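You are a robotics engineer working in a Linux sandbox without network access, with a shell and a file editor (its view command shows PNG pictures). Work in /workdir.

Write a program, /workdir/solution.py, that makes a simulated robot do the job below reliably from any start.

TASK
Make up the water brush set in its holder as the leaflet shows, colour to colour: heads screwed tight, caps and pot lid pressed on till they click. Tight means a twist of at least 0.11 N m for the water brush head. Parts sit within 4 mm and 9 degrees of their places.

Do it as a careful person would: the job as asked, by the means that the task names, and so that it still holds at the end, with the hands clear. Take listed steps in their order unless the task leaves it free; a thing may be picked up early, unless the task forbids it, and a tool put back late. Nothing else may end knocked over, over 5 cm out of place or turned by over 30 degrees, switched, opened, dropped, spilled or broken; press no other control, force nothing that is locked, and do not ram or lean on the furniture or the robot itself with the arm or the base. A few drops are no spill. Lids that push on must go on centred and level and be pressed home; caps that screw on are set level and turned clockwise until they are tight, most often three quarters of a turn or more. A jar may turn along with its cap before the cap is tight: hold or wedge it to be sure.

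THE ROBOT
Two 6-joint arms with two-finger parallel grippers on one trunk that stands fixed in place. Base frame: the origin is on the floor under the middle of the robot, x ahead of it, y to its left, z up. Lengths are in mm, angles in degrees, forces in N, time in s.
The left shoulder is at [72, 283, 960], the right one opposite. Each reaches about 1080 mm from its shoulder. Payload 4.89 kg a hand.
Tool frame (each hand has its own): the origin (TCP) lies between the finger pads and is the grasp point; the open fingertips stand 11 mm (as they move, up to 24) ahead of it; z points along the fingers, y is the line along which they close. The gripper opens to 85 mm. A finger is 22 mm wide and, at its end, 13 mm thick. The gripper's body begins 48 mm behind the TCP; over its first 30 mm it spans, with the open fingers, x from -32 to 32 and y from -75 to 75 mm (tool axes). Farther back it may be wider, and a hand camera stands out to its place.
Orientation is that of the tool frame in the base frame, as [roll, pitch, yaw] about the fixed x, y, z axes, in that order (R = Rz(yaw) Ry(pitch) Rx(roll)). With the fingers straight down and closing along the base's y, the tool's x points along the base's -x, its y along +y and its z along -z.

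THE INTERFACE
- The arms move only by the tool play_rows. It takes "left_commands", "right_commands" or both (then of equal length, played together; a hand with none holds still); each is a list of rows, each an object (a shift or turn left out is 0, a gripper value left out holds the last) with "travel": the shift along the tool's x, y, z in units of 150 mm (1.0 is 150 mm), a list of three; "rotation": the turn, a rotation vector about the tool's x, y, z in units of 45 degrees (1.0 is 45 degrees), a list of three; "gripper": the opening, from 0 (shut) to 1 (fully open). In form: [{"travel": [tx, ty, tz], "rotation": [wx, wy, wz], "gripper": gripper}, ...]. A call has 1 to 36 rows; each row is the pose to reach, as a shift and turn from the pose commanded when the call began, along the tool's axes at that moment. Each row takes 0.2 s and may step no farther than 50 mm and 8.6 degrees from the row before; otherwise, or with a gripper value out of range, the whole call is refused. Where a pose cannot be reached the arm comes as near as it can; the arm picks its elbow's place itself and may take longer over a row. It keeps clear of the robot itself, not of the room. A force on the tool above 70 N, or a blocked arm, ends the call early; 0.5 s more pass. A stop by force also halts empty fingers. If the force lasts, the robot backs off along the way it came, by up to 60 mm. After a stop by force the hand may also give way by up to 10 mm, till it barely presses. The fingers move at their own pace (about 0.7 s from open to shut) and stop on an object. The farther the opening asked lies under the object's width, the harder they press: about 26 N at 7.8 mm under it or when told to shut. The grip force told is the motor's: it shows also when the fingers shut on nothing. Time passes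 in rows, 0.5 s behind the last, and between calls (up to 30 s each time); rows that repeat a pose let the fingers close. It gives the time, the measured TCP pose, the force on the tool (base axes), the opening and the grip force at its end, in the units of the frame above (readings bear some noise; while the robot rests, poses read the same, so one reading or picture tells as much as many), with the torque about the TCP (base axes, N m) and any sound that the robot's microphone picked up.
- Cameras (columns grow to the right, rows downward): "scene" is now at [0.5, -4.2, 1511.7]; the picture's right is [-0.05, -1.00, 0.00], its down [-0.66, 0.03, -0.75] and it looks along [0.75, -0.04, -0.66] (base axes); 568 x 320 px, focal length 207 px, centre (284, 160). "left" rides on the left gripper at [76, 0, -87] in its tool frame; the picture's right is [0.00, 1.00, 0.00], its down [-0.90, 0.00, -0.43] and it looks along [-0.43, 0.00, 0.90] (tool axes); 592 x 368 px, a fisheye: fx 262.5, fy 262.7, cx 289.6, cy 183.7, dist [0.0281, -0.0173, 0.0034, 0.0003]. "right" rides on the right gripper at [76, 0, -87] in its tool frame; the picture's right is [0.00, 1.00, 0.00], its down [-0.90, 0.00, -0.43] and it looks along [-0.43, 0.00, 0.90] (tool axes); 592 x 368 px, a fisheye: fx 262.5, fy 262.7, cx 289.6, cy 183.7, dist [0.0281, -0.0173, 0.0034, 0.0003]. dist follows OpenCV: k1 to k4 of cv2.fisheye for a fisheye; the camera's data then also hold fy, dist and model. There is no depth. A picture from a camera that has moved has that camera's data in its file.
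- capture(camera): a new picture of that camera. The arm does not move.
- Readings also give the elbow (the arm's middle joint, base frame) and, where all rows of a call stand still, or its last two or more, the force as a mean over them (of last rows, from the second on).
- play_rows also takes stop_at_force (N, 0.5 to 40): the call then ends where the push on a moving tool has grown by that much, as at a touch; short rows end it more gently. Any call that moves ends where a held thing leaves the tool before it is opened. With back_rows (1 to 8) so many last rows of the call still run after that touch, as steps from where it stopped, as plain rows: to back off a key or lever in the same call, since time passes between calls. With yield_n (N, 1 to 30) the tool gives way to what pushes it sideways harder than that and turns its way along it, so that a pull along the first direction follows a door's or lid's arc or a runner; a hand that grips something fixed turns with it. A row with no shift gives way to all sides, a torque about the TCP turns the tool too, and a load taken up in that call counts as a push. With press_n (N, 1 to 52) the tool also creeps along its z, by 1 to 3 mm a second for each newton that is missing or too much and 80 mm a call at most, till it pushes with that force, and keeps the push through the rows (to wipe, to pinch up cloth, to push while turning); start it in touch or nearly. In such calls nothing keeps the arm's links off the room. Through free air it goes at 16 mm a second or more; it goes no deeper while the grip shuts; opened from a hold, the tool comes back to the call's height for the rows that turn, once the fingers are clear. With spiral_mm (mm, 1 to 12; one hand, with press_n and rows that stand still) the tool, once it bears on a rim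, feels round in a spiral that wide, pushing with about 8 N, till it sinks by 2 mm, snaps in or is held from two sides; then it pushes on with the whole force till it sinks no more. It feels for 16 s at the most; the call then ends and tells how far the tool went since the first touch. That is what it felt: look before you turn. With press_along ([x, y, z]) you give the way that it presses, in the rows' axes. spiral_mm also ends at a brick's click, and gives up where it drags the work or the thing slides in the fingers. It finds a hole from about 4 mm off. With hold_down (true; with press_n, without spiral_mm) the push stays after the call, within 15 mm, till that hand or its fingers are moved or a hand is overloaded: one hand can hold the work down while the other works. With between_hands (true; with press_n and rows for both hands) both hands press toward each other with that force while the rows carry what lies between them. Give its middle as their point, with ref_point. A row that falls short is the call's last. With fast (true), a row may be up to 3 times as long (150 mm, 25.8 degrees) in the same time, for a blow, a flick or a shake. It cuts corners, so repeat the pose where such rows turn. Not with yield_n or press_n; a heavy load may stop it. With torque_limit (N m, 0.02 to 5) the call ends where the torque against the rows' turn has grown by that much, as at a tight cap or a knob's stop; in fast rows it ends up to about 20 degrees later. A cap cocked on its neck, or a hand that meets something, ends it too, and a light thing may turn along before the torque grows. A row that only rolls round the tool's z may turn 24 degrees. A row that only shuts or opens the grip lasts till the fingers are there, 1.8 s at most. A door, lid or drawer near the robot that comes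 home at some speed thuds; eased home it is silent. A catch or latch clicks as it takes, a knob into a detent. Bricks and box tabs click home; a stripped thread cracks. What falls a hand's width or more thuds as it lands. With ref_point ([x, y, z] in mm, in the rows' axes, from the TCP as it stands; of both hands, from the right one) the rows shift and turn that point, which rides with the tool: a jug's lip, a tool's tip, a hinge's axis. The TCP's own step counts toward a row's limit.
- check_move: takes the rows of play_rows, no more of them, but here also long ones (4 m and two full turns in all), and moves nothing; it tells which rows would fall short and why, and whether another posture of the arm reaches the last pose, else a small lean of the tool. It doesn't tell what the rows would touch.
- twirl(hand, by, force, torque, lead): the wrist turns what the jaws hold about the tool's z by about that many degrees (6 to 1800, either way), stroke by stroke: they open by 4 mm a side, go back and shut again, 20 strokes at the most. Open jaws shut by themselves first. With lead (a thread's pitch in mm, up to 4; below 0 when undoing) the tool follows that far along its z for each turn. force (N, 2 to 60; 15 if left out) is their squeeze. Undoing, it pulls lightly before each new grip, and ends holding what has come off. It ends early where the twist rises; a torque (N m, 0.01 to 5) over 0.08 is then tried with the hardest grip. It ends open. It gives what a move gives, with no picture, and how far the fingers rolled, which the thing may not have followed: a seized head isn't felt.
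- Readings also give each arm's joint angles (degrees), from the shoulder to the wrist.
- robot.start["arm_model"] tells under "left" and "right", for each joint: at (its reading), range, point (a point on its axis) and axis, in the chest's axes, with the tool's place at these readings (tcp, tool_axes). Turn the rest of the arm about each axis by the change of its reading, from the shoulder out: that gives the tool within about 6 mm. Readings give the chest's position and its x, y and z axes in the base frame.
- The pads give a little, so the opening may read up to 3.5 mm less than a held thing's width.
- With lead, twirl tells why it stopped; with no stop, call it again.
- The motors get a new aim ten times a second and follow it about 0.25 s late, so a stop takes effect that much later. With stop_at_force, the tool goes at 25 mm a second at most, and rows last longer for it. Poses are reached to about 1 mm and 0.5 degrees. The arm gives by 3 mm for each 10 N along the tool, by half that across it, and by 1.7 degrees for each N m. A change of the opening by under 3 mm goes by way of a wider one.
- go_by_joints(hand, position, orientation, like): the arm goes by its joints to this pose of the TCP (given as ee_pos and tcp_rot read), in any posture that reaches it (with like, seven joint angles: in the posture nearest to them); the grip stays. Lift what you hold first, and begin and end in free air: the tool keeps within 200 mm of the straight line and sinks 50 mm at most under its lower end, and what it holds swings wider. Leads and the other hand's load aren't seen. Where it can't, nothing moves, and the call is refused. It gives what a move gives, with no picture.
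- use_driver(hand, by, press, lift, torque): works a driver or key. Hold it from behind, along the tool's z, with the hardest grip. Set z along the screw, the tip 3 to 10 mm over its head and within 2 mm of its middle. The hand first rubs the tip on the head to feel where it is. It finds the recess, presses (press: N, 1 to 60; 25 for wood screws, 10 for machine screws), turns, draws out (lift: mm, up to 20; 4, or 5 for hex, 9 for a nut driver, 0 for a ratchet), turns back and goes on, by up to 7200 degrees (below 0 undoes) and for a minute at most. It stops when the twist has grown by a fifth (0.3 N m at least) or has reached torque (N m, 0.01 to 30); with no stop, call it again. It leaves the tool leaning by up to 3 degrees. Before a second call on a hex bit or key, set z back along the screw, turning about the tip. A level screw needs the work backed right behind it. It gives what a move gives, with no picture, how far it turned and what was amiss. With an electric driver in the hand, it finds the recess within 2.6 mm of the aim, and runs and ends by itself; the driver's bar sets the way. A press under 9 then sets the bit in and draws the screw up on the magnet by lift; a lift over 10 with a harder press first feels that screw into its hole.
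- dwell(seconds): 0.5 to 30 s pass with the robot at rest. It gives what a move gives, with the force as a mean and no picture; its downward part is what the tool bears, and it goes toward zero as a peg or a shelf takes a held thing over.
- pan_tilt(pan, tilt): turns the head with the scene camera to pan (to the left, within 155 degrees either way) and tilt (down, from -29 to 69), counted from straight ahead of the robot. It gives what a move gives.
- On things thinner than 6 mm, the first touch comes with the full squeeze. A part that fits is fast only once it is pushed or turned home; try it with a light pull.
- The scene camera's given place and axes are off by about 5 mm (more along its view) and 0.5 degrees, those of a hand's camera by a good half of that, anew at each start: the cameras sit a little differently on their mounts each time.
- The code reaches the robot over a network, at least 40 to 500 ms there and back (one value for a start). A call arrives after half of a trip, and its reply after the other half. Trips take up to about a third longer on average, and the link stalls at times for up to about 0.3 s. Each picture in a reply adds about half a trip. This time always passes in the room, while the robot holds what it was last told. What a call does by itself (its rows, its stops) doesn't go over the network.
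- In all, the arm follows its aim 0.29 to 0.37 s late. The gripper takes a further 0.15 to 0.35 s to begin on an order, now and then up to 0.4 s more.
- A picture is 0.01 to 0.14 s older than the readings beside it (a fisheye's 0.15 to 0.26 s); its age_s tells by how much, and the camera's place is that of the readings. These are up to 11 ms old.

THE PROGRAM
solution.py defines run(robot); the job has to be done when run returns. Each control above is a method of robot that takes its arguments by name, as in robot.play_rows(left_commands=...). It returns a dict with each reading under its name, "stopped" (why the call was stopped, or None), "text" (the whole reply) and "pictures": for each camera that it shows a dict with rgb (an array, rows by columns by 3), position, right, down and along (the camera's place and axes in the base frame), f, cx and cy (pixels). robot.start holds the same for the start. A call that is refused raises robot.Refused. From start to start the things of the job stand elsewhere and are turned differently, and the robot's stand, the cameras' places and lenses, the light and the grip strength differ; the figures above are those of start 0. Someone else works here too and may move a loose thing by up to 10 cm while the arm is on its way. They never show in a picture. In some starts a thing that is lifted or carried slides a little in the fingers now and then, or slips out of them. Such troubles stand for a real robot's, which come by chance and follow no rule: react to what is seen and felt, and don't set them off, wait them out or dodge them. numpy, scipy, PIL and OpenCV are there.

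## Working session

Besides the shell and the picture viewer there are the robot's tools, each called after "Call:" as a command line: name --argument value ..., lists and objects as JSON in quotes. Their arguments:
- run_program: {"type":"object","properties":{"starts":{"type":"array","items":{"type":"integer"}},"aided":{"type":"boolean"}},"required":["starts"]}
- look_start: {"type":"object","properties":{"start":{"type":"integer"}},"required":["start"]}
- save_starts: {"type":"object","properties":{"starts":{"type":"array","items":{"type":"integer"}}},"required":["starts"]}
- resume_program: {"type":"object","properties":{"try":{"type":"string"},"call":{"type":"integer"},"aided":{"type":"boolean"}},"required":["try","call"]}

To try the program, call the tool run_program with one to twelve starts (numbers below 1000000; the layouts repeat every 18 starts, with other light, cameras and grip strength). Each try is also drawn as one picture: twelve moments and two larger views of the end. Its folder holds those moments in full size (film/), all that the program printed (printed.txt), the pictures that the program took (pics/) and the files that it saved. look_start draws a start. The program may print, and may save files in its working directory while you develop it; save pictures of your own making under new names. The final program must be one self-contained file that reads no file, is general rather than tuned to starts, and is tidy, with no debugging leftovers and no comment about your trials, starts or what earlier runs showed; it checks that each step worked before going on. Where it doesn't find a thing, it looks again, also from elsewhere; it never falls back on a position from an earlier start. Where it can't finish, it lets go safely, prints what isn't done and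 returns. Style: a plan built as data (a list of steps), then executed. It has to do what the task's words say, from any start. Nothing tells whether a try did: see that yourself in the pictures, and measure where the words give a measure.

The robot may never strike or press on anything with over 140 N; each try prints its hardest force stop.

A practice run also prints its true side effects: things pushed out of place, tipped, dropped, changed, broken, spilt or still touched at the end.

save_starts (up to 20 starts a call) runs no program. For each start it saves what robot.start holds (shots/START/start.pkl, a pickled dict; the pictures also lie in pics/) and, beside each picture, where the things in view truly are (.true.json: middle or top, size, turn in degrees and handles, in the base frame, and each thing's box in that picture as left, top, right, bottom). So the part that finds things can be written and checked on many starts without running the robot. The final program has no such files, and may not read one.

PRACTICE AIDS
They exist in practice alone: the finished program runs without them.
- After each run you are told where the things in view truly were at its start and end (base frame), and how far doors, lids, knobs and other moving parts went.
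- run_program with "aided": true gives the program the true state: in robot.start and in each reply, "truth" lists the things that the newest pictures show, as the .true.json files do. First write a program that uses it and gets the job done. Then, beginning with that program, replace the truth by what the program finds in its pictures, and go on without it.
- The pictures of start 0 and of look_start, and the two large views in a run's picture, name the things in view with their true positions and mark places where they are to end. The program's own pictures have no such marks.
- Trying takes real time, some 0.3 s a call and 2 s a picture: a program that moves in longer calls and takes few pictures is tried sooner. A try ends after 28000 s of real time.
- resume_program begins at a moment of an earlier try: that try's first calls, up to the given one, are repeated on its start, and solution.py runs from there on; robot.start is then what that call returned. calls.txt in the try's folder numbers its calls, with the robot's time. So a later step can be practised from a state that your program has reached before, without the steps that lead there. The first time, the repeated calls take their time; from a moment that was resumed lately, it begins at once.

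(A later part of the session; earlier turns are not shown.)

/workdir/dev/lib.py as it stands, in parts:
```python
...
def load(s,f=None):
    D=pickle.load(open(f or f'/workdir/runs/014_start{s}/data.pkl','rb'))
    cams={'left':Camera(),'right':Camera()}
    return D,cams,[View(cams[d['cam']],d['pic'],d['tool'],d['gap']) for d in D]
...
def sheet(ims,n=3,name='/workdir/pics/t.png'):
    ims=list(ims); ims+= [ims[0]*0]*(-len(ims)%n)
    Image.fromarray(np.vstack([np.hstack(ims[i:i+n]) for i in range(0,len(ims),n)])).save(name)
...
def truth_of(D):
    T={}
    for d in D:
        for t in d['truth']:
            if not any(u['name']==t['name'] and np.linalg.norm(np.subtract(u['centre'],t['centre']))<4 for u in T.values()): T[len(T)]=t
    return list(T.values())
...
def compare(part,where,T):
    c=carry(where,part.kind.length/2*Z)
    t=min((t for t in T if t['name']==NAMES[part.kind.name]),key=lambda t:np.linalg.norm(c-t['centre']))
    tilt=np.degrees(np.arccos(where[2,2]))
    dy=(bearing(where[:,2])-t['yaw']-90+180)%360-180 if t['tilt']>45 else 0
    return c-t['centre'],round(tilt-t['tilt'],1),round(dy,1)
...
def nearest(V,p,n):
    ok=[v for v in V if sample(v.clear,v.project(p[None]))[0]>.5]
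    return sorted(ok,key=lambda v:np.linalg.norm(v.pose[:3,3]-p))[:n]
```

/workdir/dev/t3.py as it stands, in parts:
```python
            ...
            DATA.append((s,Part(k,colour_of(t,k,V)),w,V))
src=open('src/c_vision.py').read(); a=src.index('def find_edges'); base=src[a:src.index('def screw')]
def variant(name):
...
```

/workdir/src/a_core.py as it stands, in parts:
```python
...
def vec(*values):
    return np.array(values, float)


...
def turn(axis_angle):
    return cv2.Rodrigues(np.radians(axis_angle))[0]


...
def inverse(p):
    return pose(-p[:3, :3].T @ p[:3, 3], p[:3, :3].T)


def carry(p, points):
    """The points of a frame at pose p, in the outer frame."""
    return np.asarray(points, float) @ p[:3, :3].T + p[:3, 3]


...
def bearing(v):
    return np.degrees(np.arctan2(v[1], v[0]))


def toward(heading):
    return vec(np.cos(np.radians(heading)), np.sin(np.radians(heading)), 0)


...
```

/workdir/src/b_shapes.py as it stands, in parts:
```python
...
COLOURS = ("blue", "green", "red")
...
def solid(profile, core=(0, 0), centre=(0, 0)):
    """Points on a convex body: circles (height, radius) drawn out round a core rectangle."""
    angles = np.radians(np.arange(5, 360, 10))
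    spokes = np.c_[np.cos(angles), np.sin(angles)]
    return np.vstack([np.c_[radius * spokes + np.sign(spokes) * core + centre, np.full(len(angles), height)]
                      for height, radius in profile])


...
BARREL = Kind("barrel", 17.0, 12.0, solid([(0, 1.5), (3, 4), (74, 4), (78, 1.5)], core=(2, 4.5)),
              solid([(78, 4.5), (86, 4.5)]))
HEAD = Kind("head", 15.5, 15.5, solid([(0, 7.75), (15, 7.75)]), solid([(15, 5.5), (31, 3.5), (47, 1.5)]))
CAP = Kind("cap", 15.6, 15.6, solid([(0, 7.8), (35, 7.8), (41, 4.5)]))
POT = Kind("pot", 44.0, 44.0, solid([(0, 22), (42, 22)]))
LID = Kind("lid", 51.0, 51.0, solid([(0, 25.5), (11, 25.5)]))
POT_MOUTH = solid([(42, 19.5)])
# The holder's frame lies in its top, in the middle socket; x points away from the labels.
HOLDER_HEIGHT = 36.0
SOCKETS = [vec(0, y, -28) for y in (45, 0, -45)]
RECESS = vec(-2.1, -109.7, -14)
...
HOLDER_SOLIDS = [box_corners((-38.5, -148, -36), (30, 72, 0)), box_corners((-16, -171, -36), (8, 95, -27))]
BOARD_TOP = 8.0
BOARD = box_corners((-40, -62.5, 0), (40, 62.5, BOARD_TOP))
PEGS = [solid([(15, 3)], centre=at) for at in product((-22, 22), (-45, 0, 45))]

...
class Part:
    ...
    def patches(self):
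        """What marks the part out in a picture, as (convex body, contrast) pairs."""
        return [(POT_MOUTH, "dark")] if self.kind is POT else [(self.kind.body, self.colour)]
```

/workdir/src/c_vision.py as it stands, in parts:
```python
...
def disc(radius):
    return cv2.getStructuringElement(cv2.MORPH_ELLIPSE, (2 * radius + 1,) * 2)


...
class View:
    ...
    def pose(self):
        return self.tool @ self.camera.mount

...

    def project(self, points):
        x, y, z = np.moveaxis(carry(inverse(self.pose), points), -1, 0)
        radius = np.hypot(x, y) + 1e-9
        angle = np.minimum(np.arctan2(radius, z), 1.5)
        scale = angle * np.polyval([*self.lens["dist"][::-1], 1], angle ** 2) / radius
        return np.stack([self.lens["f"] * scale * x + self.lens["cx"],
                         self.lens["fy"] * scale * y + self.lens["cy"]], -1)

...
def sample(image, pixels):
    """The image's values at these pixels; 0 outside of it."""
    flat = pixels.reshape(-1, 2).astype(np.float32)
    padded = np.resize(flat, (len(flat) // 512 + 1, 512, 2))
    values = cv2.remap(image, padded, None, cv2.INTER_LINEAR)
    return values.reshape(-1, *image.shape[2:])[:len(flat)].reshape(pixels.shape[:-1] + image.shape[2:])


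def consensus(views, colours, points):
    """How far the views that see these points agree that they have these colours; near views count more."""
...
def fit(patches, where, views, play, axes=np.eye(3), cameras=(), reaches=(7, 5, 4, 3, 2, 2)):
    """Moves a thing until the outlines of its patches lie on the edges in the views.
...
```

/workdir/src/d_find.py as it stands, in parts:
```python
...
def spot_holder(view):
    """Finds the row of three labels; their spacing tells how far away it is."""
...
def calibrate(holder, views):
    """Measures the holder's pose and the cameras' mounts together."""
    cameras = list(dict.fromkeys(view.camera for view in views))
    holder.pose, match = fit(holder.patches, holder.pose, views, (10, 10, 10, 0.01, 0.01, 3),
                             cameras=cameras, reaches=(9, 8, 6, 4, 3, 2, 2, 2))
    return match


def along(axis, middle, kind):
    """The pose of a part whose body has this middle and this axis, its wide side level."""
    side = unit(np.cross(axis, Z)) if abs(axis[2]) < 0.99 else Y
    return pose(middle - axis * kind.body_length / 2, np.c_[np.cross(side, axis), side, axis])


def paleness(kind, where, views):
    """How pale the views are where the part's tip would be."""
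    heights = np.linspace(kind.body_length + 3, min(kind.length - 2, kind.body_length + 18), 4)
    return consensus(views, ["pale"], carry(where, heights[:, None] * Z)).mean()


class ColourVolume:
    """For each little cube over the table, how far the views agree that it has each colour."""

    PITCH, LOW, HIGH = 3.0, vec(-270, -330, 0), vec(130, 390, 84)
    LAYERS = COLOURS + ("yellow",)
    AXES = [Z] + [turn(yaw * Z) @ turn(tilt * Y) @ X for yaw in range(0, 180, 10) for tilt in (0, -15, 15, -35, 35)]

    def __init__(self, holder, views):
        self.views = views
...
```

```bash
cd /workdir && python - <<'E'
s=open('src/b_shapes.py').read()
s=s.replace('solid([(0, 7.8), (35, 7.8), (41, 4.5)])','solid([(0, 7.65), (35, 7.65), (39, 6.6), (41, 4.5)])')
s=s.replace('solid([(0, 25.5), (11, 25.5)])','solid([(0, 25.3), (10, 25.3), (11, 24.3)])').replace('"lid", 51.0, 51.0','"lid", 50.6, 50.6')
s=s.replace('solid([(0, 7.75), (15, 7.75)])','solid([(0, 7.6), (15, 7.6)])').replace('15.5, 15.5','15.3, 15.3').replace('15.6, 15.6','15.3, 15.3')
open('src/b_shapes.py','w').write(s)
E
cat > dev/t.py <<'E'
exec(open('dev/lib.py').read())
ims=[];P=[]
for s in (9,12,1,13,4,6):
    D,cams,V=load(s); T=truth_of(D); h=spot_holder(V[0]); calibrate(h,V)
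    t=[t for t in T if t['name']=='peg board'][0]; w=pose((*t['centre'][:2],740),turn((t['yaw']+90)*Z))
    w2,m=fit([(BOARD,'dark')],w,V,(8,8,.01,.01,.01,8)); print(s,w2[:3,3]-w[:3,3],bearing(w2[:,0])-bearing(w[:,0]),m)
    g=np.moveaxis(np.mgrid[50:-50:-.5,75:-75:-.5,15:16],0,-1)[:,:,0]
    vs=nearest(V,w[:3,3],6); P.append(np.mean([sample(v.rgb,v.project(carry(w2,g))) for v in vs],0))
    org=h.pose[:3,3]-36*Z
    g=np.moveaxis(np.mgrid[130:-270:-1.5,390:-330:-1.5,0:1],0,-1)[:,:,0]+org
    for v in V:
        px=v.project(g); ok=(sample(v.clear,px)>.5)&(g[...,0]<org[0])&(g[...,0]>org[0]-180)&(np.abs(g[...,1]-org[1])<220)
        tab=np.median(sample(v.rgb,px)[ok],0)
        q=np.log((v.rgb+12)/(tab+12)); lum=q.mean(2); ch=np.linalg.norm(q-lum[...,None],axis=2)
        v.shade['f']=np.float32(np.maximum(np.clip((ch-.1)/.1,0,1),np.clip((-lum-1.)/.3,0,1)))
    c=np.array([consensus(V,['f'],g+z*Z)[...,0] for z in range(0,40,3)])
    H=((c>.8)*np.arange(1,15)[:,None,None]).max(0)
    ims+=[np.uint8(np.dstack([255*c[0]]*3)),cv2.applyColorMap(np.uint8(H*18),cv2.COLORMAP_JET)[...,::-1]]
sheet(ims,4); sheet([np.uint8(np.clip(2*p,0,255)) for p in P]+[np.uint8(np.clip(2*np.mean(P,0),0,255))],4,'pics/t2.png')
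E
python dev/t.py
```

```text
9 [ 0.28  0.18 -0.  ] 0.7063141140354787 0.6725174672493056
12 [ 1.08  0.45 -0.  ] -0.45819173019204307 0.6240934679303483
1 [ 0.01  0.01 -0.  ] 0.16273588566322383 0.8602468308790586
13 [-0.08  0.21 -0.  ] 0.0707292573782361 0.7379046808929242
4 [ 0.06  0.01 -0.  ] 0.0752797089260805 0.8427928079061251
6 [-0.5   0.41 -0.  ] 0.6362629129073598 0.8012510940359608
```

View /workdir/pics/t.png

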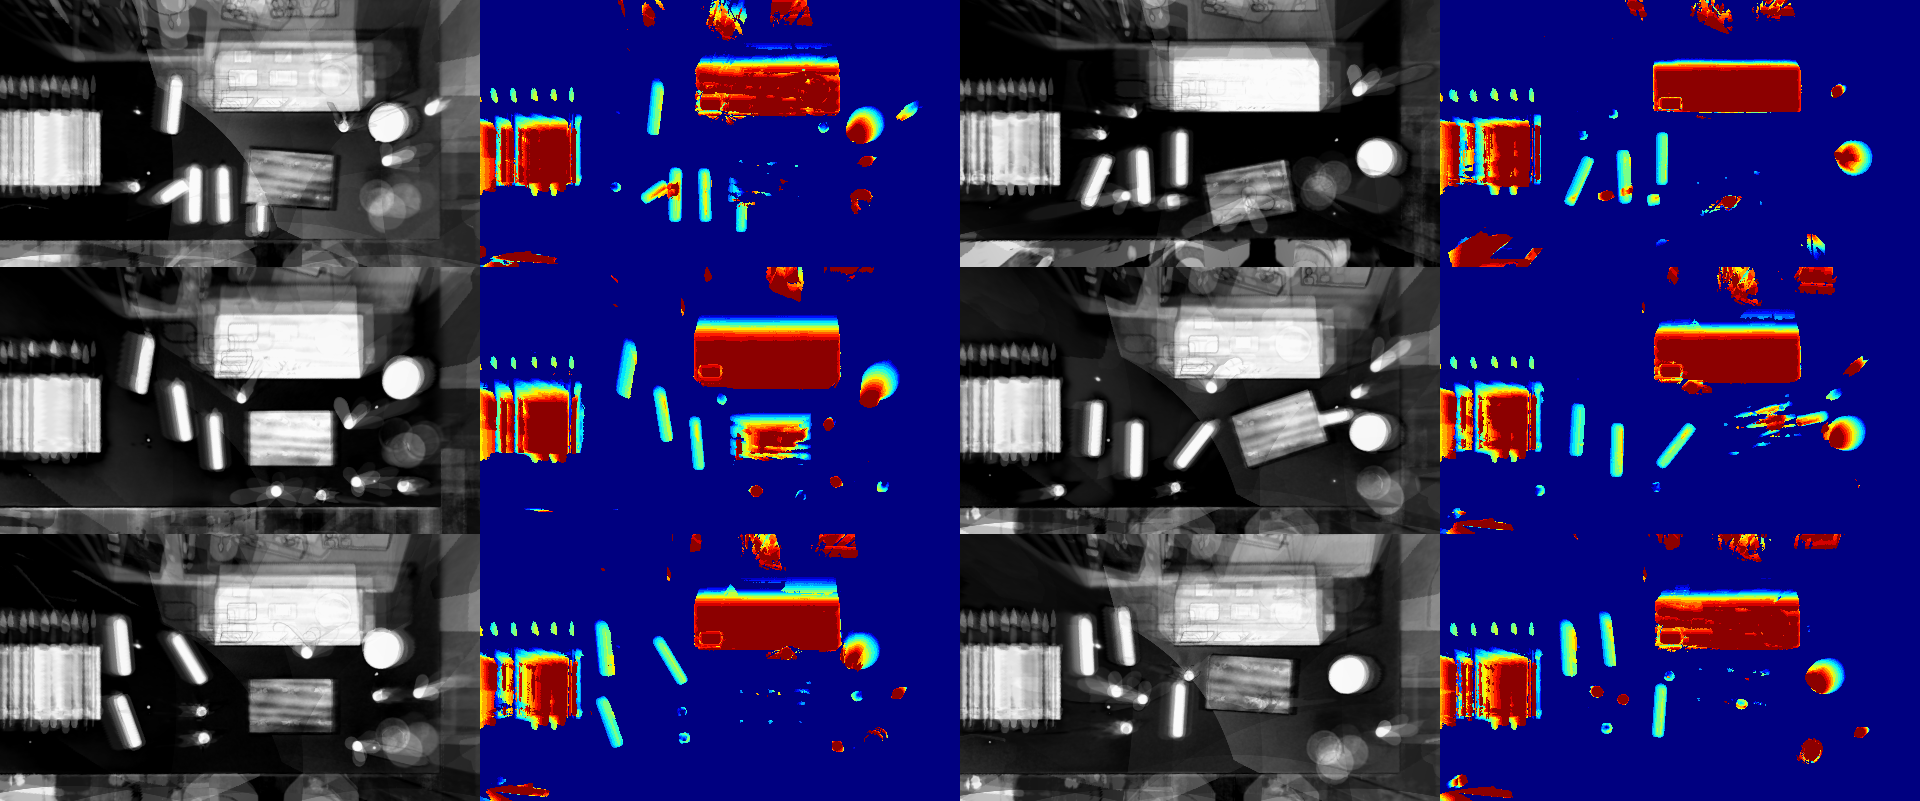

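View /workdir/pics/t2.png

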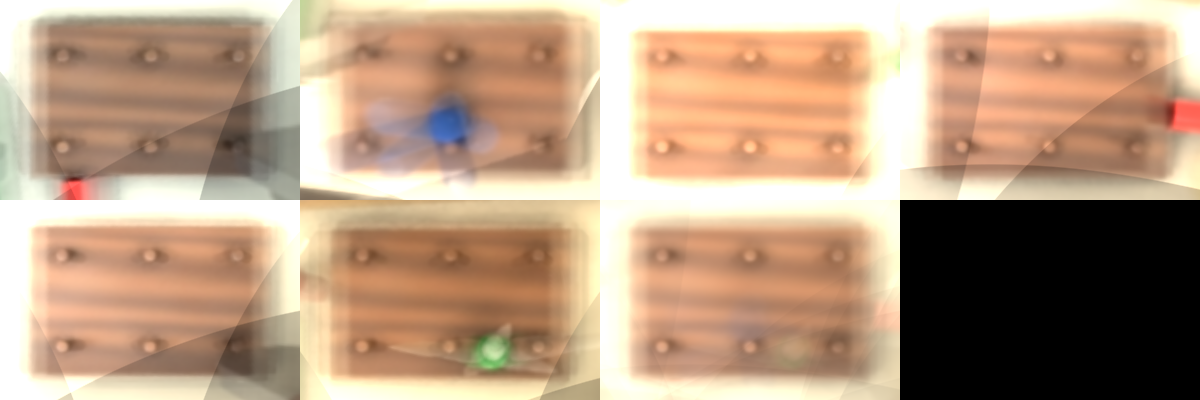

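```bash
cd /workdir && ls runs/011_start0 && tail -n 14 runs/011_start0/calls.txt | cut -c1-330 && tail -n 22 runs/011_start0/printed.txt | cut -c1-260; tail -n 25 runs/012_start0/printed.txt | cut -c1-200; python - <<'E'
import json,glob,pickle
import numpy as np
for s in range(18):
    T=[t for f in glob.glob(f'shots/{s}/pics/*.true.json') for t in (lambda j: j if isinstance(j,list) else j.get('things',j.get('truth')))(json.load(open(f)))]
    lf=[t for t in T if t['name']=='water brush leaflet'][:1]; nb=[t for t in T if t['name']=='notched board'][:1]
    hx=round((nb[0]['centre'][0]+93)/10)*10 if nb else 0
    print(s,hx,[(t['centre'],t['yaw']) for t in lf],sorted({(t['name'][-6:],t['centre'][0]-hx,t['centre'][1]) for t in T if t['name'].startswith('water') and 'leaf' not in t['name'] and t['centre'][0]-hx>-5}))
E
```

```text
calls.txt
film
film.png
pics
printed.txt
solution.py
251 355.1 s dwell
252 355.2 s capture
253 356.4 s play_rows
254 357.4 s dwell
255 358.5 s dwell
256 359.6 s dwell
257 359.7 s capture
258 360.9 s play_rows
259 361.9 s dwell
260 363.0 s dwell
261 364.1 s dwell
262 364.2 s capture
263 365.6 s play_rows
264 365.7 s capture
turn 54 t 332.9 [888.7, 21.4, 856.0] [179.9, 25.0, -125.9] [-0.3, 1.0, -0.1] [0.05, 0.02, 0.05] 15.7 25.7 None 
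[0.088 0.087 0.847 0.163]
    [([891.0, 25.0, 792.0], -99.0, 1, [749.0, 835.0]), ([891.0, 24.0, 851.0], -111.0, 0, [827.0, 875.0])]
turn 50 t 338.3 [888.4, 22.1, 856.4] [179.9, 25.0, -130.1] [-0.3, -1.2, 1.8] [-0.05, -0.03, 0.05] 15.7 25.8 None 
[ 0.09  -0.027 -0.163  1.017]
    [([891.0, 25.0, 791.0], -99.0, 0, [748.0, 834.0]), ([891.0, 25.0, 850.0], -111.0, 0, [826.0, 874.0])]
turn 46 t 342.8 [888.1, 21.8, 855.5] [179.8, 25.0, -133.7] [0.2, -0.4, -2.1] [-0.01, 0.02, 0.11] 15.7 25.7 None 
[ 0.129 -0.383 -0.043 -1.02 ]
    [([891.0, 25.0, 792.0], -100.0, 0, [749.0, 835.0]), ([891.0, 25.0, 851.0], -112.0, 0, [827.0, 874.0])]
turn 42 t 347.4 [887.9, 22.3, 856.3] [-179.7, 24.9, -138.0] [-0.1, -0.3, 0.0] [-0.02, 0.02, 0.21] 15.7 25.3 None 
[ 0.173 -0.643 -0.283  0.043]
    [([891.0, 25.0, 792.0], -101.0, 0, [749.0, 835.0]), ([891.0, 25.0, 851.0], -114.0, 0, [827.0, 874.0])]
turn 36 t 351.9 [888.0, 22.7, 856.3] [179.8, 25.2, -144.1] [0.6, -0.4, 0.2] [-0.02, -0.04, 0.17] 15.3 25.9 None 
[0.184 0.113 0.    0.007]
    [([891.0, 25.0, 792.0], -102.0, 0, [749.0, 835.0]), ([891.0, 25.0, 851.0], -114.0, 0, [827.0, 874.0])]
turn 30 t 356.4 [887.7, 22.4, 856.3] [180.0, 25.0, -150.0] [-0.1, -0.3, -0.5] [-0.01, 0.0, 0.24] 15.6 26.3 None 
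[ 0.186 -0.057  0.127  0.09 ]
    [([891.0, 25.0, 792.0], -101.0, 0, [749.0, 835.0]), ([891.0, 24.0, 851.0], -114.0, 0, [827.0, 874.0])]
turn 23 t 360.9 [886.5, 23.1, 856.3] [-179.9, 25.1, -157.0] [1.4, 0.6, 1.4] [-0.04, -0.02, 0.15] 15.6 25.2 None 
[0.134 0.75  0.093 1.423]
    [([891.0, 25.0, 791.0], -101.0, 0, [748.0, 834.0]), ([891.0, 25.0, 850.0], -113.0, 0, [826.0, 873.0])]
    [([891.0, 25.0, 791.0], -96.0, 0, [748.0, 834.0]), ([891.0, 25.0, 850.0], -107.0, 0, [826.0, 873.0])]
base [891.95853192  24.48017458 843.38189329]
push t 396.3 [886.4, 26.3, 884.1] [179.6, 25.1, 154.9] [-0.3, 0.7, 7.6] [-0.02, -0.04, 0.02] 15.4 25.8 None 
base [891.95249307  24.41267174 842.99297125]
push t 397.6 [886.3, 26.2, 884.0] [179.6, 25.2, 154.9] [0.4, 0.1, 8.4] [-0.04, -0.04, 0.0] 15.4 25.6 None 
base [891.9174553   24.28224121 842.90320697]
push t 398.9 [886.3, 26.2, 883.3] [179.7, 25.1, 154.9] [-1.0, -0.3, 9.6] [-0.03, -0.01, 0.02] 15.4 25.7 None {'heard': 'snap'}
base [891.82351176  24.2497358  842.19200458]
push t 400.2 [886.7, 26.0, 883.2] [179.7, 25.1, 154.9] [-1.3, -0.3, 11.7] [-0.02, 0.08, 0.02] 15.4 25.1 None 
base [892.22351176  24.0497358  842.09200458]
push t 401.4 [886.5, 26.0, 883.2] [179.6, 25.2, 154.9] [-1.0, 0.6, 13.6] [-0.02, 0.05, 0.02] 15.4 25.9 None 
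base [892.1174553   24.08224121 842.10320697]
    [('arrel', [891.0, 24.0, 791.0], -94.0, 1, [748.0, 834.0]), (' head', [892.0, 24.0, 849.0], -106.0, 1, [826.0, 873.0]), ('h cap', [892.0, 24.0, 863.0], -174.0, 1, [842.0, 883.0])]
    [('arrel', [891.0, 25.0, 791.0], -94.0, 0, [748.0, 834.0]), (' head', [891.0, 25.0, 850.0], -106.0, 0, [826.0, 873.0]), ('h cap', [891.0, 25.0, 863.0], -174.0, 0, [843.0, 884.0])]
    [('r pot', [748.0, -245.0, 761.0], 0.0, 0, [740.0, 782.0]), ('t lid', [846.0, -197.0, 746.0], -129.0, 0, [740.0, 751.0])]
    [('r pot', [748.0, -245.0, 761.0], 0.0, 0, [740.0, 782.0]), ('t lid', [846.0, -197.0, 746.0], -129.0, 0, [740.0, 751.0])]
42.8
gripped t 421.5 [745.5, -244.0, 788.5] [179.6, 15.1, 179.9] [0.3, 0.1, 0.7] [0.01, 0.01, 0.0] 42.8 26.3 None 
[ 9.83291724 -1.32709049 47.57323375]
    [('r pot', [747.0, -245.0, 821.0], 0.0, 0, [799.0, 842.0]), ('t lid', [846.0, -197.0, 746.0], -129.0, 0, [740.0, 751.0])]
lifted t 422.9 [744.5, -245.2, 847.7] [179.6, 15.0, 179.9] [-0.5, 0.2, -0.2] [-0.03, 0.01, -0.02] 42.8 25.1 None 
    [('r pot', [889.0, -129.0, 803.0], 0.0, 0, [782.0, 824.0]), ('t lid', [846.0, -197.0, 746.0], -129.0, 0, [740.0, 751.0])]
on t 431.7 [886.8, -128.7, 810.5] [-179.7, 15.1, -179.4] [-0.3, -0.5, 1.1] [0.0, 0.0, -0.02] 42.8 25.7 stopped in row 12 (right hand): the force on the tool changed by as much as was asked; the comman
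base [ 889.71399576 -130.24573405  762.01516387]
    [('r pot', [890.0, -129.0, 783.0], 0.0, 0, [762.0, 804.0]), ('t lid', [846.0, -197.0, 746.0], -129.0, 0, [740.0, 751.0])]
[ 846. -197.  740.]
0 890 [] []
1 940 [] []
2 890 [] []
3 840 [] [('sh cap', 44.0, -229.0)]
4 890 [] []
5 840 [] [('ot lid', 0.0, -289.0)]
6 890 [] []
7 890 [] [('sh cap', 15.0, 206.0)]
8 0 [] [('barrel', 760.0, 95.0), ('barrel', 772.0, 142.0), ('barrel', 820.0, 187.0), ('er pot', 732.0, -176.0), ('h head', 691.0, 52.0), ('h head', 720.0, -108.0), ('h head', 742.0, 211.0), ('ot lid', 825.0, -233.0), ('sh cap', 729.0, -15.0), ('sh cap', 849.0, 130.0), ('sh cap', 879.0, -209.0)]
9 890 [] []
10 0 [] [('barrel', 687.0, 141.0), ('barrel', 694.0, 191.0), ('barrel', 773.0, 260.0), ('er pot', 641.0, -155.0), ('h head', 642.0, 62.0), ('h head', 751.0, -57.0), ('h head', 828.0, 215.0), ('ot lid', 834.0, -149.0), ('sh cap', 652.0, -91.0), ('sh cap', 705.0, -127.0), ('sh cap', 768.0, 218.0)]
11 840 [] []
12 0 [] [('barrel', 703.0, 211.0), ('barrel', 710.0, 144.0), ('barrel', 737.0, 87.0), ('er pot', 705.0, -122.0), ('h head', 673.0, 85.0), ('h head', 769.0, 208.0), ('h head', 801.0, 162.0), ('ot lid', 734.0, -201.0), ('sh cap', 669.0, -13.0), ('sh cap', 678.0, 171.0), ('sh cap', 835.0, -176.0)]
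13 0 [] [('barrel', 750.0, 105.0), ('barrel', 756.0, 15.0), ('barrel', 780.0, 165.0), ('er pot', 694.0, -245.0), ('h head', 687.0, 222.0), ('h head', 691.0, 47.0), ('h head', 831.0, -223.0), ('ot lid', 772.0, -239.0), ('sh cap', 794.0, -189.0), ('sh cap', 841.0, -7.0), ('sh cap', 871.0, -252.0)]
14 890 [] []
15 890 [] [('sh cap', 6.0, -92.0)]
16 840 [] []
17 890 [] [('sh cap', 42.0, 227.0)]
```

```bash
cd /workdir && for r in 010 012 013; do echo "== $r"; sed -n '/^def run/,$p' runs/${r}_start0/solution.py | cut -c1-220; done; grep -n "stopped" runs/012_start0/printed.txt | cut -c1-420 | head -5
```

```text
== 010
def run(robot):
    b=B(robot); h='right'; b.last=robot.dwell(seconds=.5)

    c=A(891,25,828.5); L=25
    def P(a,z=0): return lean_tcp(c+A(0,0,4+z),a,L,fwd=4),att(a,L)
    def arc(a0,a1,z0=0,z1=0,st=7.5):
        n=int(np.ceil(abs(a1-a0)/st)); return [P(a0+(a1-a0)*i/n,z0+(z1-z0)*i/n) for i in range(1,n+1)]
    def tq(n=4):
        o=[]
        for i in range(n):
            b.last=robot.dwell(seconds=.5); p,R=b.pose(h); F=A(*b.last[h+'_mean force']); M=A(*b.last[h+'_moment'])
            o.append([M[2]+np.cross((p-c)/1000,F)[2],*F])
        return np.round(np.mean(o,0),3)
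    def hh():
        b.snap(h); print('   ',[(t['centre'],t['yaw'],t['tilt'],t['foot_top_z']) for t in b.truth if t['foot_top_z'][1]>820 and 'leaf' not in t['name']])
    cur=-15
    for k in range(10):
        b.play(h,arc(cur,65)); b.play(h,[P(65)]*2); b.grip(h,0)
        b.pr(h,'grip')
        b.play(h,arc(65,-15,0,-.4,5),torque_limit=.15); b.pr(h,'turn %d'%k); print(tq(2)); hh()
        p,R=b.pose(h); cur=np.degrees(np.arctan2(R[1,2],R[0,2])); st=b.last['stopped']
        b.grip(h,24)
        if st: break
== 012
def run(robot):
    b=B(robot); h='right'; b.last=robot.dwell(seconds=.5)
    b.shift(h,A(0,0,70)); b.move(h,[820,-170,900],att(70,55)); h='left'
    def hh(h,n=None,z=820):
        b.snap(h,n); print('   ',[(t['name'][-5:],t['centre'],t['yaw'],t['tilt'],t['foot_top_z']) for t in b.truth if t['foot_top_z'][1]>z and 'leaf' not in t['name'] and (z>800 or 'pot' in t['name'])])
    c=A(703.3,83,740); L=25
    R=att(0,L); t=lean_tcp(c+A(0,0,14),0,L,fwd=6)
    b.move(h,t+A(0,0,90),R,g=30); b.move(h,t+A(0,0,55),R,fine=True); b.snap(h,'f0')
    b.move(h,t,R,step=15,fine=True); print(b.grip(h,0)); b.pr(h,'gripped')
    p,R=b.pose(h); lb=R.T@(c-p); print(lb)
    b.shift(h,A(0,0,145),step=25); hh(h,'f1')
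    R=att(-25,L); n=A(891,25,877)
    b.move(h,n-R@lb,R,fine=True); hh(h,'f2')
    b.shift(h,A(0,0,-42),step=2,stop_at_force=3); b.pr(h,'on'); p,R=b.pose(h); print('base',p+R@lb); hh(h,'f3'); b.snap('right','f4')
    for i in range(8):
        b.play(h,[(b.pose(h)[0]+A(0,0,-1.2),b.pose(h)[1])]*3); b.pr(h,'push'); p,R=b.pose(h); print('base',p+R@lb)
        if b.last[h+'_wrist_force'][2]>27: break
    hh(h,'f5')
    b.grip(h,28); hh(h); b.shift(h,A(0,0,50)); b.snap('right','f6')
    b.move(h,[600,400,1000],DOWN); h='right'
    hh(h,None,700)
    b.move(h,[740,-220,880],att(0,15),g=60); hh(h,'f7',700)
    c=A(*[t for t in b.truth if t['name']=='water pot'][0]['centre'])+A(.4,0,-21); L=15
    R=att(0,L); t=lean_tcp(c+A(0,0,24),0,L,g=44,fwd=8)
    b.move(h,t+A(0,0,50),R,fine=True)
    b.move(h,t,R,step=15,fine=True); print(b.grip(h,0)); b.pr(h,'gripped')
    p,R=b.pose(h); lb=R.T@(c-p); print(lb)
    b.shift(h,A(0,0,60),step=15); hh(h,'f8',700);b.pr(h,'lifted')
    R=att(0,L); n=A(888.5,-129.8,782)
    b.move(h,n+A(0,0,18)-R@lb,R,step=20); b.move(h,n-R@lb,R,fine=True); hh(h,'f9',700)
    b.shift(h,A(0,0,-40),step=2,stop_at_force=4); b.pr(h,'on'); p,R=b.pose(h); print('base',p+R@lb)
    b.grip(h,58); b.shift(h,A(0,0,70)); hh(h,'f10',700)
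    c=A(*[t for t in b.truth if t['name']=='water pot lid'][0]['centre']); c[2]=740; L=10
    R=att(90,0)
    print(c)
== 013
def run(robot):
    b=B(robot); h='right'; b.last=robot.dwell(seconds=.5)
    def hh(h,n=None,z=820):
        b.snap(h,n); print('   ',[(t['name'][-5:],t['centre'],t['yaw'],t['tilt'],t['foot_top_z']) for t in b.truth if 'pot' in t['name']])
    c=A(846.3,-197,740); L=12
    R=att(45,L); t=lean_tcp(c+A(0,0,1.2),45,L,g=51,fwd=9)
    b.move(h,t+A(0,0,90),R,g=64); b.move(h,t+A(0,0,55),R,fine=True); b.snap(h,'g0')
    b.move(h,t+A(0,0,1),R,step=15,fine=True); print(b.grip(h,0)); b.pr(h,'gripped')
    p,R=b.pose(h); lb=R.T@(c-p); print(lb)
    b.shift(h,A(0,0,80),step=20); hh(h,'g1')
    R=att(0,L); n=A(890,-129.3,810)
    b.move(h,n-R@lb,R,fine=True); hh(h,'g2')
    b.shift(h,A(0,0,-20),step=2,stop_at_force=3); b.pr(h,'on'); p,R=b.pose(h); print('base',p+R@lb); hh(h,'g3')
    for i in range(10):
        b.play(h,[(b.pose(h)[0]+A(0,0,-1.5),b.pose(h)[1])]*2); b.pr(h,'push'); p,R=b.pose(h); print('base',p+R@lb)
        if b.last[h+'_wrist_force'][2]>27 or b.last.get('heard'): break
    hh(h,'g4')
    b.grip(h,64); hh(h); b.shift(h,A(0,0,30)); b.grip(h,0)
    b.move(h,lean_tcp(A(890,-129.3,816),0,L,g=0),R,fine=True)
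    b.shift(h,A(0,0,-20),step=2,stop_at_force=3); b.pr(h,'on')
    for i in range(7):
        b.play(h,[(b.pose(h)[0]+A(0,0,-2),b.pose(h)[1])]*2); b.pr(h,'push')
        if b.last[h+'_wrist_force'][2]>45 or b.last.get('heard'): break
    b.shift(h,A(0,0,50),g=60); hh(h,'g5')
6:on t 390.4 [886.9, 26.3, 884.9] [179.7, 24.9, 154.9] [-1.0, 0.5, 1.1] [-0.02, 0.01, 0.0] 15.4 25.2 stopped in row 19 (left hand): the force on the tool changed by as much as was asked; the commanded pose now lies on the row's line, as far along as the tool got 
35:on t 431.7 [886.8, -128.7, 810.5] [-179.7, 15.1, -179.4] [-0.3, -0.5, 1.1] [0.0, 0.0, -0.02] 42.8 25.7 stopped in row 12 (right hand): the force on the tool changed by as much as was asked; the commanded pose now lies on the row's line, as far along as the tool got 
```

```bash
cd /workdir && python - <<'E'
s=open('src/b_shapes.py').read()
s=s.replace("product((-22, 22), (-45, 0, 45))","product((-22.5, 22.5), (-44, 0, 44))")
s=s.replace('''        return [(POT_MOUTH, "dark")] if self.kind is POT else [(self.kind.body, self.colour)]
''','''        if self.kind is POT:
            return [(POT_MOUTH, "dark")]
        sunk = SOCKET_DEPTH if self.kind is BARREL and self.seated else 0
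        return [(np.maximum(self.kind.body, (-np.inf, -np.inf, sunk)), self.colour)]

    @property
    def solids(self):
        return [carry(self.pose, points) for points in self.kind.solids]
''')
s=s.replace("HOLDER_HEIGHT = 36.0\nSOCKETS = [vec(0, y, -28)","HOLDER_HEIGHT, SOCKET_DEPTH = 36.0, 28.0\nSOCKETS = [vec(0, y, -SOCKET_DEPTH)")
s=s.replace("solid([(15, 5.5), (31, 3.5), (47, 1.5)])","solid([(15, 5.5), (47, 3)])")
open('src/b_shapes.py','w').write(s)
s=open('src/d_find.py').read()
s=s[:s.index("class ColourVolume")]+'''def nearest_views(views, point, count=7):
    showing = [view for view in views if sample(view.clear, view.project(point[None]))[0] > 0.5]
    return sorted(showing, key=lambda view: np.linalg.norm(view.pose[:3, 3] - point))[:count]


def peaks(scores, points, apart, least, count=3):
    """Index pairs (shape, point) of the best scores, at points that lie apart."""
    found = []
    while len(found) < count and scores.size and scores.max() > least:
        found.append(np.unravel_index(scores.argmax(), scores.shape))
        scores = np.where(np.linalg.norm(points - points[found[-1][1]], axis=1) < apart, least, scores)
    return found


class Survey:
    """What a set of views tells about the table top round the holder."""

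    PITCH, LOW, HIGH = 3.0, vec(-270, -360, 0), vec(120, 420, 78)
    LAYERS = COLOURS + ("yellow",)
    AXES = [Z] + [turn(yaw * Z) @ turn(tilt * Y) @ X for yaw in range(0, 180, 10) for tilt in (0, -15, 15, -35, 35)]
    GOOD_MATCH = 0.4

    def __init__(self, holder, views):
        self.views = views
        self.origin = carry(holder.pose, -HOLDER_HEIGHT * Z) + self.LOW
        self.cubes = self.grid(self.PITCH, np.arange(0, self.HIGH[2], self.PITCH))
        self.agreed = dict(zip(self.LAYERS, np.moveaxis(consensus(views, self.LAYERS, self.cubes), -1, 0)))
        for colour in self.LAYERS:
            self.take_out(colour, holder.pose, HOLDER_SOLIDS[0])
        apron = carry(holder.pose, [(x, y, -HOLDER_HEIGHT) for x in range(-180, -40, 5) for y in range(-220, 220, 5)])
        for view in views:
            view.compare_with_table(apron)

    def grid(self, pitch, heights):
        steps = [np.arange(0, span, pitch) for span in (self.HIGH - self.LOW)[:2]]
        return self.origin + np.stack(np.meshgrid(*steps, heights, indexing="ij"), -1)

    def level(self, layer, height, pitch):
        """The points of a level grid, and the views' consensus on a layer there."""
        points = self.grid(pitch, [height])[:, :, 0]
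        return points, consensus(self.views, [layer], points)[..., 0]

    def take_out(self, colour, where, body):
        cells = np.nonzero(self.agreed[colour] > 0.1)
        local = carry(inverse(where), self.cubes[cells])
        self.agreed[colour][cells] *= ((local < body.min(0) - 2) | (local > body.max(0) + 2)).any(1)

    def colour_at(self, colour, points):
        cells = np.moveaxis((points - self.origin) / self.PITCH, -1, 0)
        return ndimage.map_coordinates(self.agreed[colour], cells, order=0)

    def colour_guesses(self, kind, colour):
        """The likeliest poses: colour inside of the body and none around it."""
        smooth = ndimage.uniform_filter(self.agreed[colour], 3)
        middles = self.cubes[(smooth > 0.3) & (smooth > 0.9 * ndimage.maximum_filter(smooth, 5))]
        length, radius, spokes = kind.body_length, kind.width / 2, solid([(0, 1)])[::6]
        heights = np.linspace(4, length - 4, int(length / 15) + 2)[:, None, None] * Z
        probes = [(1, (heights + (radius - 4) * spokes).reshape(-1, 3)),
                  (-0.5, (heights + (radius + 5) * spokes).reshape(-1, 3)), (-0.2, vec(-5 * Z, (length + 5) * Z))]
        axes = self.AXES if kind in (BARREL, CAP) else [Z]
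        scores = np.array([sum(weight * self.colour_at(colour, middles[:, None] + carry(along(axis, 0, kind), at)).mean(1)
                               for weight, at in probes) for axis in axes])
        for axis, middle in peaks(scores, middles, max(14, length / 2), 0.15, count=4):
            ways = [Z] + [toward(h) for h in range(0, 360, 10)] if kind is HEAD else [axes[axis], -axes[axis]]
            poses = [along(way, middles[middle], kind) for way in ways if way[2] > -0.9]
            if kind is HEAD:
                poses = [poses[0], max(poses[1:], key=lambda p: paleness(kind, p, self.views))]
            yield from poses

    def pot_guesses(self):
        """The likeliest poses: a light ring round a darker inside."""
        radii = 1.5 * np.hypot(*np.mgrid[-15:16, -15:16])
        rim, inside = np.abs(radii - 20.7) < 1.3, np.abs(radii - 16) < 2
        for base in (0, BOARD_TOP):
            points, light = self.level("light", base + POT.length, 1.5)
            scores = cv2.filter2D(light, -1, rim / rim.sum() - inside / inside.sum())
            points = points.reshape(-1, 3)
            for _, best in peaks(scores.reshape(1, -1), points, 25, 0.05, count=4):
                yield pose(points[best] - POT.length * Z)

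    def locate(self, part):
        """The pose at which the part matches the views best, or None."""
        kind, best = part.kind, (self.GOOD_MATCH, None)
        tilt = 1 if kind is POT else 8
        for guess in self.pot_guesses() if kind is POT else self.colour_guesses(kind, part.colour):
            views = nearest_views(self.views, carry(guess, kind.body_length / 2 * Z))
            where, score = fit(part.patches, guess, views, (8, 8, 8, tilt, tilt, 8)) if views else (guess, None)
            if not score or len(views) < 2:
                continue
            if kind.tip is not None:
                score *= 0.6 + 0.6 * paleness(kind, where, views)
            if kind is not POT:
                probes = carry(where, solid([(h, kind.depth / 2 - 3) for h in np.linspace(3, kind.body_length - 3, 6)]))
                score *= min(consensus(views, [part.colour], probes).mean() / 0.5, 1)
                score *= min(self.colour_at(part.colour, probes).mean() / 0.3, 1)
            if DEBUG: print('     ', part, where[:3, 3], where[:3, 2], round(score, 2))  #DEV
            best = max(best, (score, where), key=lambda candidate: candidate[0])
        self.score = best[0]  #DEV
        if best[1] is not None and kind is not POT:
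            self.take_out(part.colour, best[1], kind.body)
        return best[1]

    def locate_board(self):
        """The peg board is a dark oblong with a lighter surround."""
        points, light = self.level("light", BOARD_TOP, self.PITCH)
        offsets = self.PITCH * np.moveaxis(np.mgrid[-30:31, -30:31, 0:1], 0, -1)[:, :, 0]
        turns, scores = [turn(yaw * Z) for yaw in range(-90, 90, 6)], []
        for rotation in turns:
            beyond = (np.abs(offsets @ rotation) - BOARD.max(0))[..., :2].max(2)
            inside, around = beyond < -2, np.abs(beyond - 6) < 4
            scores.append(cv2.filter2D(np.clip(light, -1, 0), -1, around / around.sum() - inside / inside.sum()).ravel())
        points, best = points.reshape(-1, 3), (self.GOOD_MATCH, None)
        for rotation, middle in peaks(np.array(scores), points, 40, 0.25):
            where, match = fit([(BOARD, "dark")], pose(points[middle] - BOARD_TOP * Z, turns[rotation]),
                               self.views, (8, 8, 0.01, 0.01, 0.01, 8))
            best = max(best, (match or 0, where), key=lambda candidate: candidate[0])
        return best[1]

    def strangers(self, known):
        """Outlines of the larger things on the table that are not among the known solids."""
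        points, foreign = self.level("foreign", 14, self.PITCH)
        explained = np.zeros(foreign.shape, np.uint8)
        for body in known:
            cv2.fillConvexPoly(explained, cv2.convexHull(np.int32((body - self.origin)[:, 1::-1] / self.PITCH)), 1)
        mask = np.uint8(foreign > 0.55) & (1 - cv2.dilate(explained, disc(2)))
        mask[points[..., 0] > self.origin[0] - self.LOW[0] + 30] = 0
        count, labels, stats, _ = cv2.connectedComponentsWithStats(cv2.morphologyEx(mask, cv2.MORPH_CLOSE, disc(4)))
        inland = (stats[:, cv2.CC_STAT_TOP] > 0) & (stats[:, cv2.CC_STAT_LEFT] > 0)
        large = stats[:, cv2.CC_STAT_AREA] * self.PITCH ** 2 > 2500
        return [points[labels == i] for i in range(1, count) if inland[i] and large[i]]

    def bare_spots(self, room):
        """Points of the table top that have this much table round them."""
        points, foreign = self.level("foreign", 0, self.PITCH)
        seen = consensus(self.views, ["seen"], points)[..., 0] > 0.8
        taken = cv2.morphologyEx(np.uint8((foreign > 0.45) | ~seen), cv2.MORPH_OPEN, disc(2))
        free = cv2.distanceTransform(np.pad(1 - taken, 1), cv2.DIST_L2, 3)[1:-1, 1:-1] * self.PITCH > room
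        return points[::4, ::4][free[::4, ::4]]
'''
open('src/d_find.py','w').write(s)
s=open('src/c_vision.py').read()
s=s.replace('''    def project(self, points):''','''    def compare_with_table(self, table_points):
        """Adds layers that tell how much lighter than the table a pixel is, and how unlike it."""
        pixels = self.project(table_points)
        shown = sample(self.rgb, pixels)[sample(self.clear, pixels) > 0.5]
        ratio = np.log((self.rgb + 12) / (np.median(shown if len(shown) > 200 else self.rgb.reshape(-1, 3), 0) + 12))
        light = ratio.mean(2)
        cast = np.linalg.norm(ratio - light[..., None], axis=2)
        self.shade.update(light=light, seen=np.ones_like(light),
                          foreign=np.clip(np.maximum(cast / 0.08 - 1, -light / 0.3 - 2.7), 0, 1))

    def project(self, points):''')
open('src/c_vision.py','w').write(s)
E
cat > dev/t2.py <<'E'
exec(open('dev/lib.py').read())
DEBUG=len(sys.argv)>1; ims=[]
for s in [int(a) for a in sys.argv[1:]] or S:
    D,cams,V=load(s); t=time.time(); T=truth_of(D)
    h=spot_holder(V[0]); calibrate(h,V); t1=time.time()
    sv=Survey(h,V); t2=time.time(); known=[carry(h.pose,b) for b in HOLDER_SOLIDS]; sc=[]
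    for part in [Part(k,c) for k in (BARREL,CAP,HEAD) for c in COLOURS]+[Part(LID,'yellow'),Part(POT,'white')]:
        w=part.pose=sv.locate(part); sc.append(sv.score)
        if w is None: print(s,part,'NONE'); continue
        known+=part.solids
        e=compare(part,w,T)
        if DEBUG or np.abs(e[0]).max()>1.3 or abs(e[1])>4 or abs(e[2])>4: print(s,part,round(sv.score,2),*e)
    t3=time.time(); b=sv.locate_board(); tb=[t for t in T if t['name']=='peg board'][0]
    known.append(carry(b,BOARD)); st=sv.strangers(known); bare=sv.bare_spots(20)
    print(s,np.array(sc),(b[:3,3]-tb['centre'])[:2],round((bearing(b[:,0])-tb['yaw'])%180-90,1),'times',np.diff([t,t1,t2,t3,time.time()]).round(),flush=True)
    g=sv.grid(1.25,[10])[:,:,0]
    for v in V:
        for i in range(3): v.shade[i]=v.rgb[...,i]
    im=np.uint8(np.clip(consensus(V,[0,1,2],g),0,255)).copy()
    px=lambda P: np.int32((P-sv.origin)[:,1::-1]/1.25)
    for k in known: cv2.polylines(im,[cv2.convexHull(px(k))],True,(255,0,255))
    for k in st: cv2.polylines(im,[cv2.convexHull(px(k))],True,(0,255,255))
    for u in px(bare): cv2.circle(im,tuple(map(int,u)),1,(0,0,0))
    ims.append(im[::-1,::-1])
sheet(ims,3)
E
python dev/t2.py
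```

```text
1 blue head NONE
1 red head NONE
1 [0.91 0.8  0.89 0.88 0.88 0.89 0.4  0.68 0.4  0.88 0.9 ] [0.01 0.  ] 0.2 times [ 2.  4. 16.  1.]
2 green head 0.76 [-0.53  0.17  1.48] 1.0 0
2 red head NONE
2 [1.01 0.82 0.93 0.91 0.95 0.92 0.67 0.76 0.4  0.85 0.87] [0.18 0.07] 0.1 times [ 1.  3. 17.  1.]
3 green head NONE
3 red head NONE
3 [0.82 0.75 0.8  0.85 0.89 0.81 0.45 0.4  0.4  0.65 0.86] [ 1.86 -0.85] 0.5 times [ 2.  3. 26.  2.]
4 green barrel 0.66 [-6.4  -3.78 -0.14] 0.4 179.9
4 blue head NONE
4 red head NONE
4 [0.82 0.66 0.83 0.81 0.91 0.85 0.4  0.65 0.4  0.79 0.87] [0.08 0.01] 0.1 times [ 3.  5. 27.  2.]
5 red head NONE
5 [0.83 0.78 0.86 0.91 0.85 0.88 0.44 0.6  0.4  0.72 0.88] [ 0.41 -0.36] 0.0 times [ 2.  4. 25.  1.]
6 red head 0.51 [-0.13  0.03  1.74] 0.8 0
6 [0.86 0.74 0.81 0.8  0.87 0.9  0.44 0.6  0.51 0.79 0.89] [-172.24  440.19] 4.1 times [ 2.  5. 22.  1.]
8 blue head NONE
8 red head NONE
8 [0.97 0.91 0.86 0.93 0.93 0.84 0.4  0.69 0.4  0.84 0.9 ] [-0.29 -0.15] -0.3 times [ 2.  3. 20.  1.]
9 green barrel 0.71 [-0.19 -0.31  2.53] -1.1 -0.4
9 blue cap 0.79 [-0.13 -0.43 -0.73] -1.3 -177.3
9 red head 0.46 [-0.2   0.21  1.74] 0.5 0
9 [0.87 0.71 0.91 0.79 0.87 0.81 0.79 0.73 0.46 0.79 0.88] [0.29 0.18] 0.7 times [ 1.  3. 16.  1.]
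12 blue head 0.76 [-0.57 -0.22 -1.12] 3.2 174.8
12 red head NONE
12 [0.83 0.84 0.72 0.85 0.72 0.84 0.76 0.63 0.4  0.71 0.88] [1.12 0.46] -0.5 times [ 2.  3. 14.  1.]
13 red cap 0.81 [ 0.33  0.09 -0.09] 0.1 -177.1
13 blue head NONE
13 red head NONE
13 [0.98 0.93 0.91 0.79 0.94 0.81 0.4  0.7  0.4  0.75 0.82] [-0.03  0.15] 0.1 times [ 2.  4. 19.  1.]
14 blue head 0.71 [-0.78 -0.44  1.45] 0.8 0
14 red head 0.55 [-0.11 -0.15  1.74] 0.6 0
14 [0.89 0.84 0.94 0.88 0.91 0.79 0.71 0.63 0.55 0.76 0.88] [0.37 0.31] 0.6 times [ 2.  3. 20.  1.]
15 blue head NONE
15 red head NONE
15 [0.84 0.82 0.89 0.87 0.91 0.79 0.4  0.63 0.4  0.82 0.9 ] [0.2  0.05] 0.1 times [ 2.  5. 28.  1.]
```

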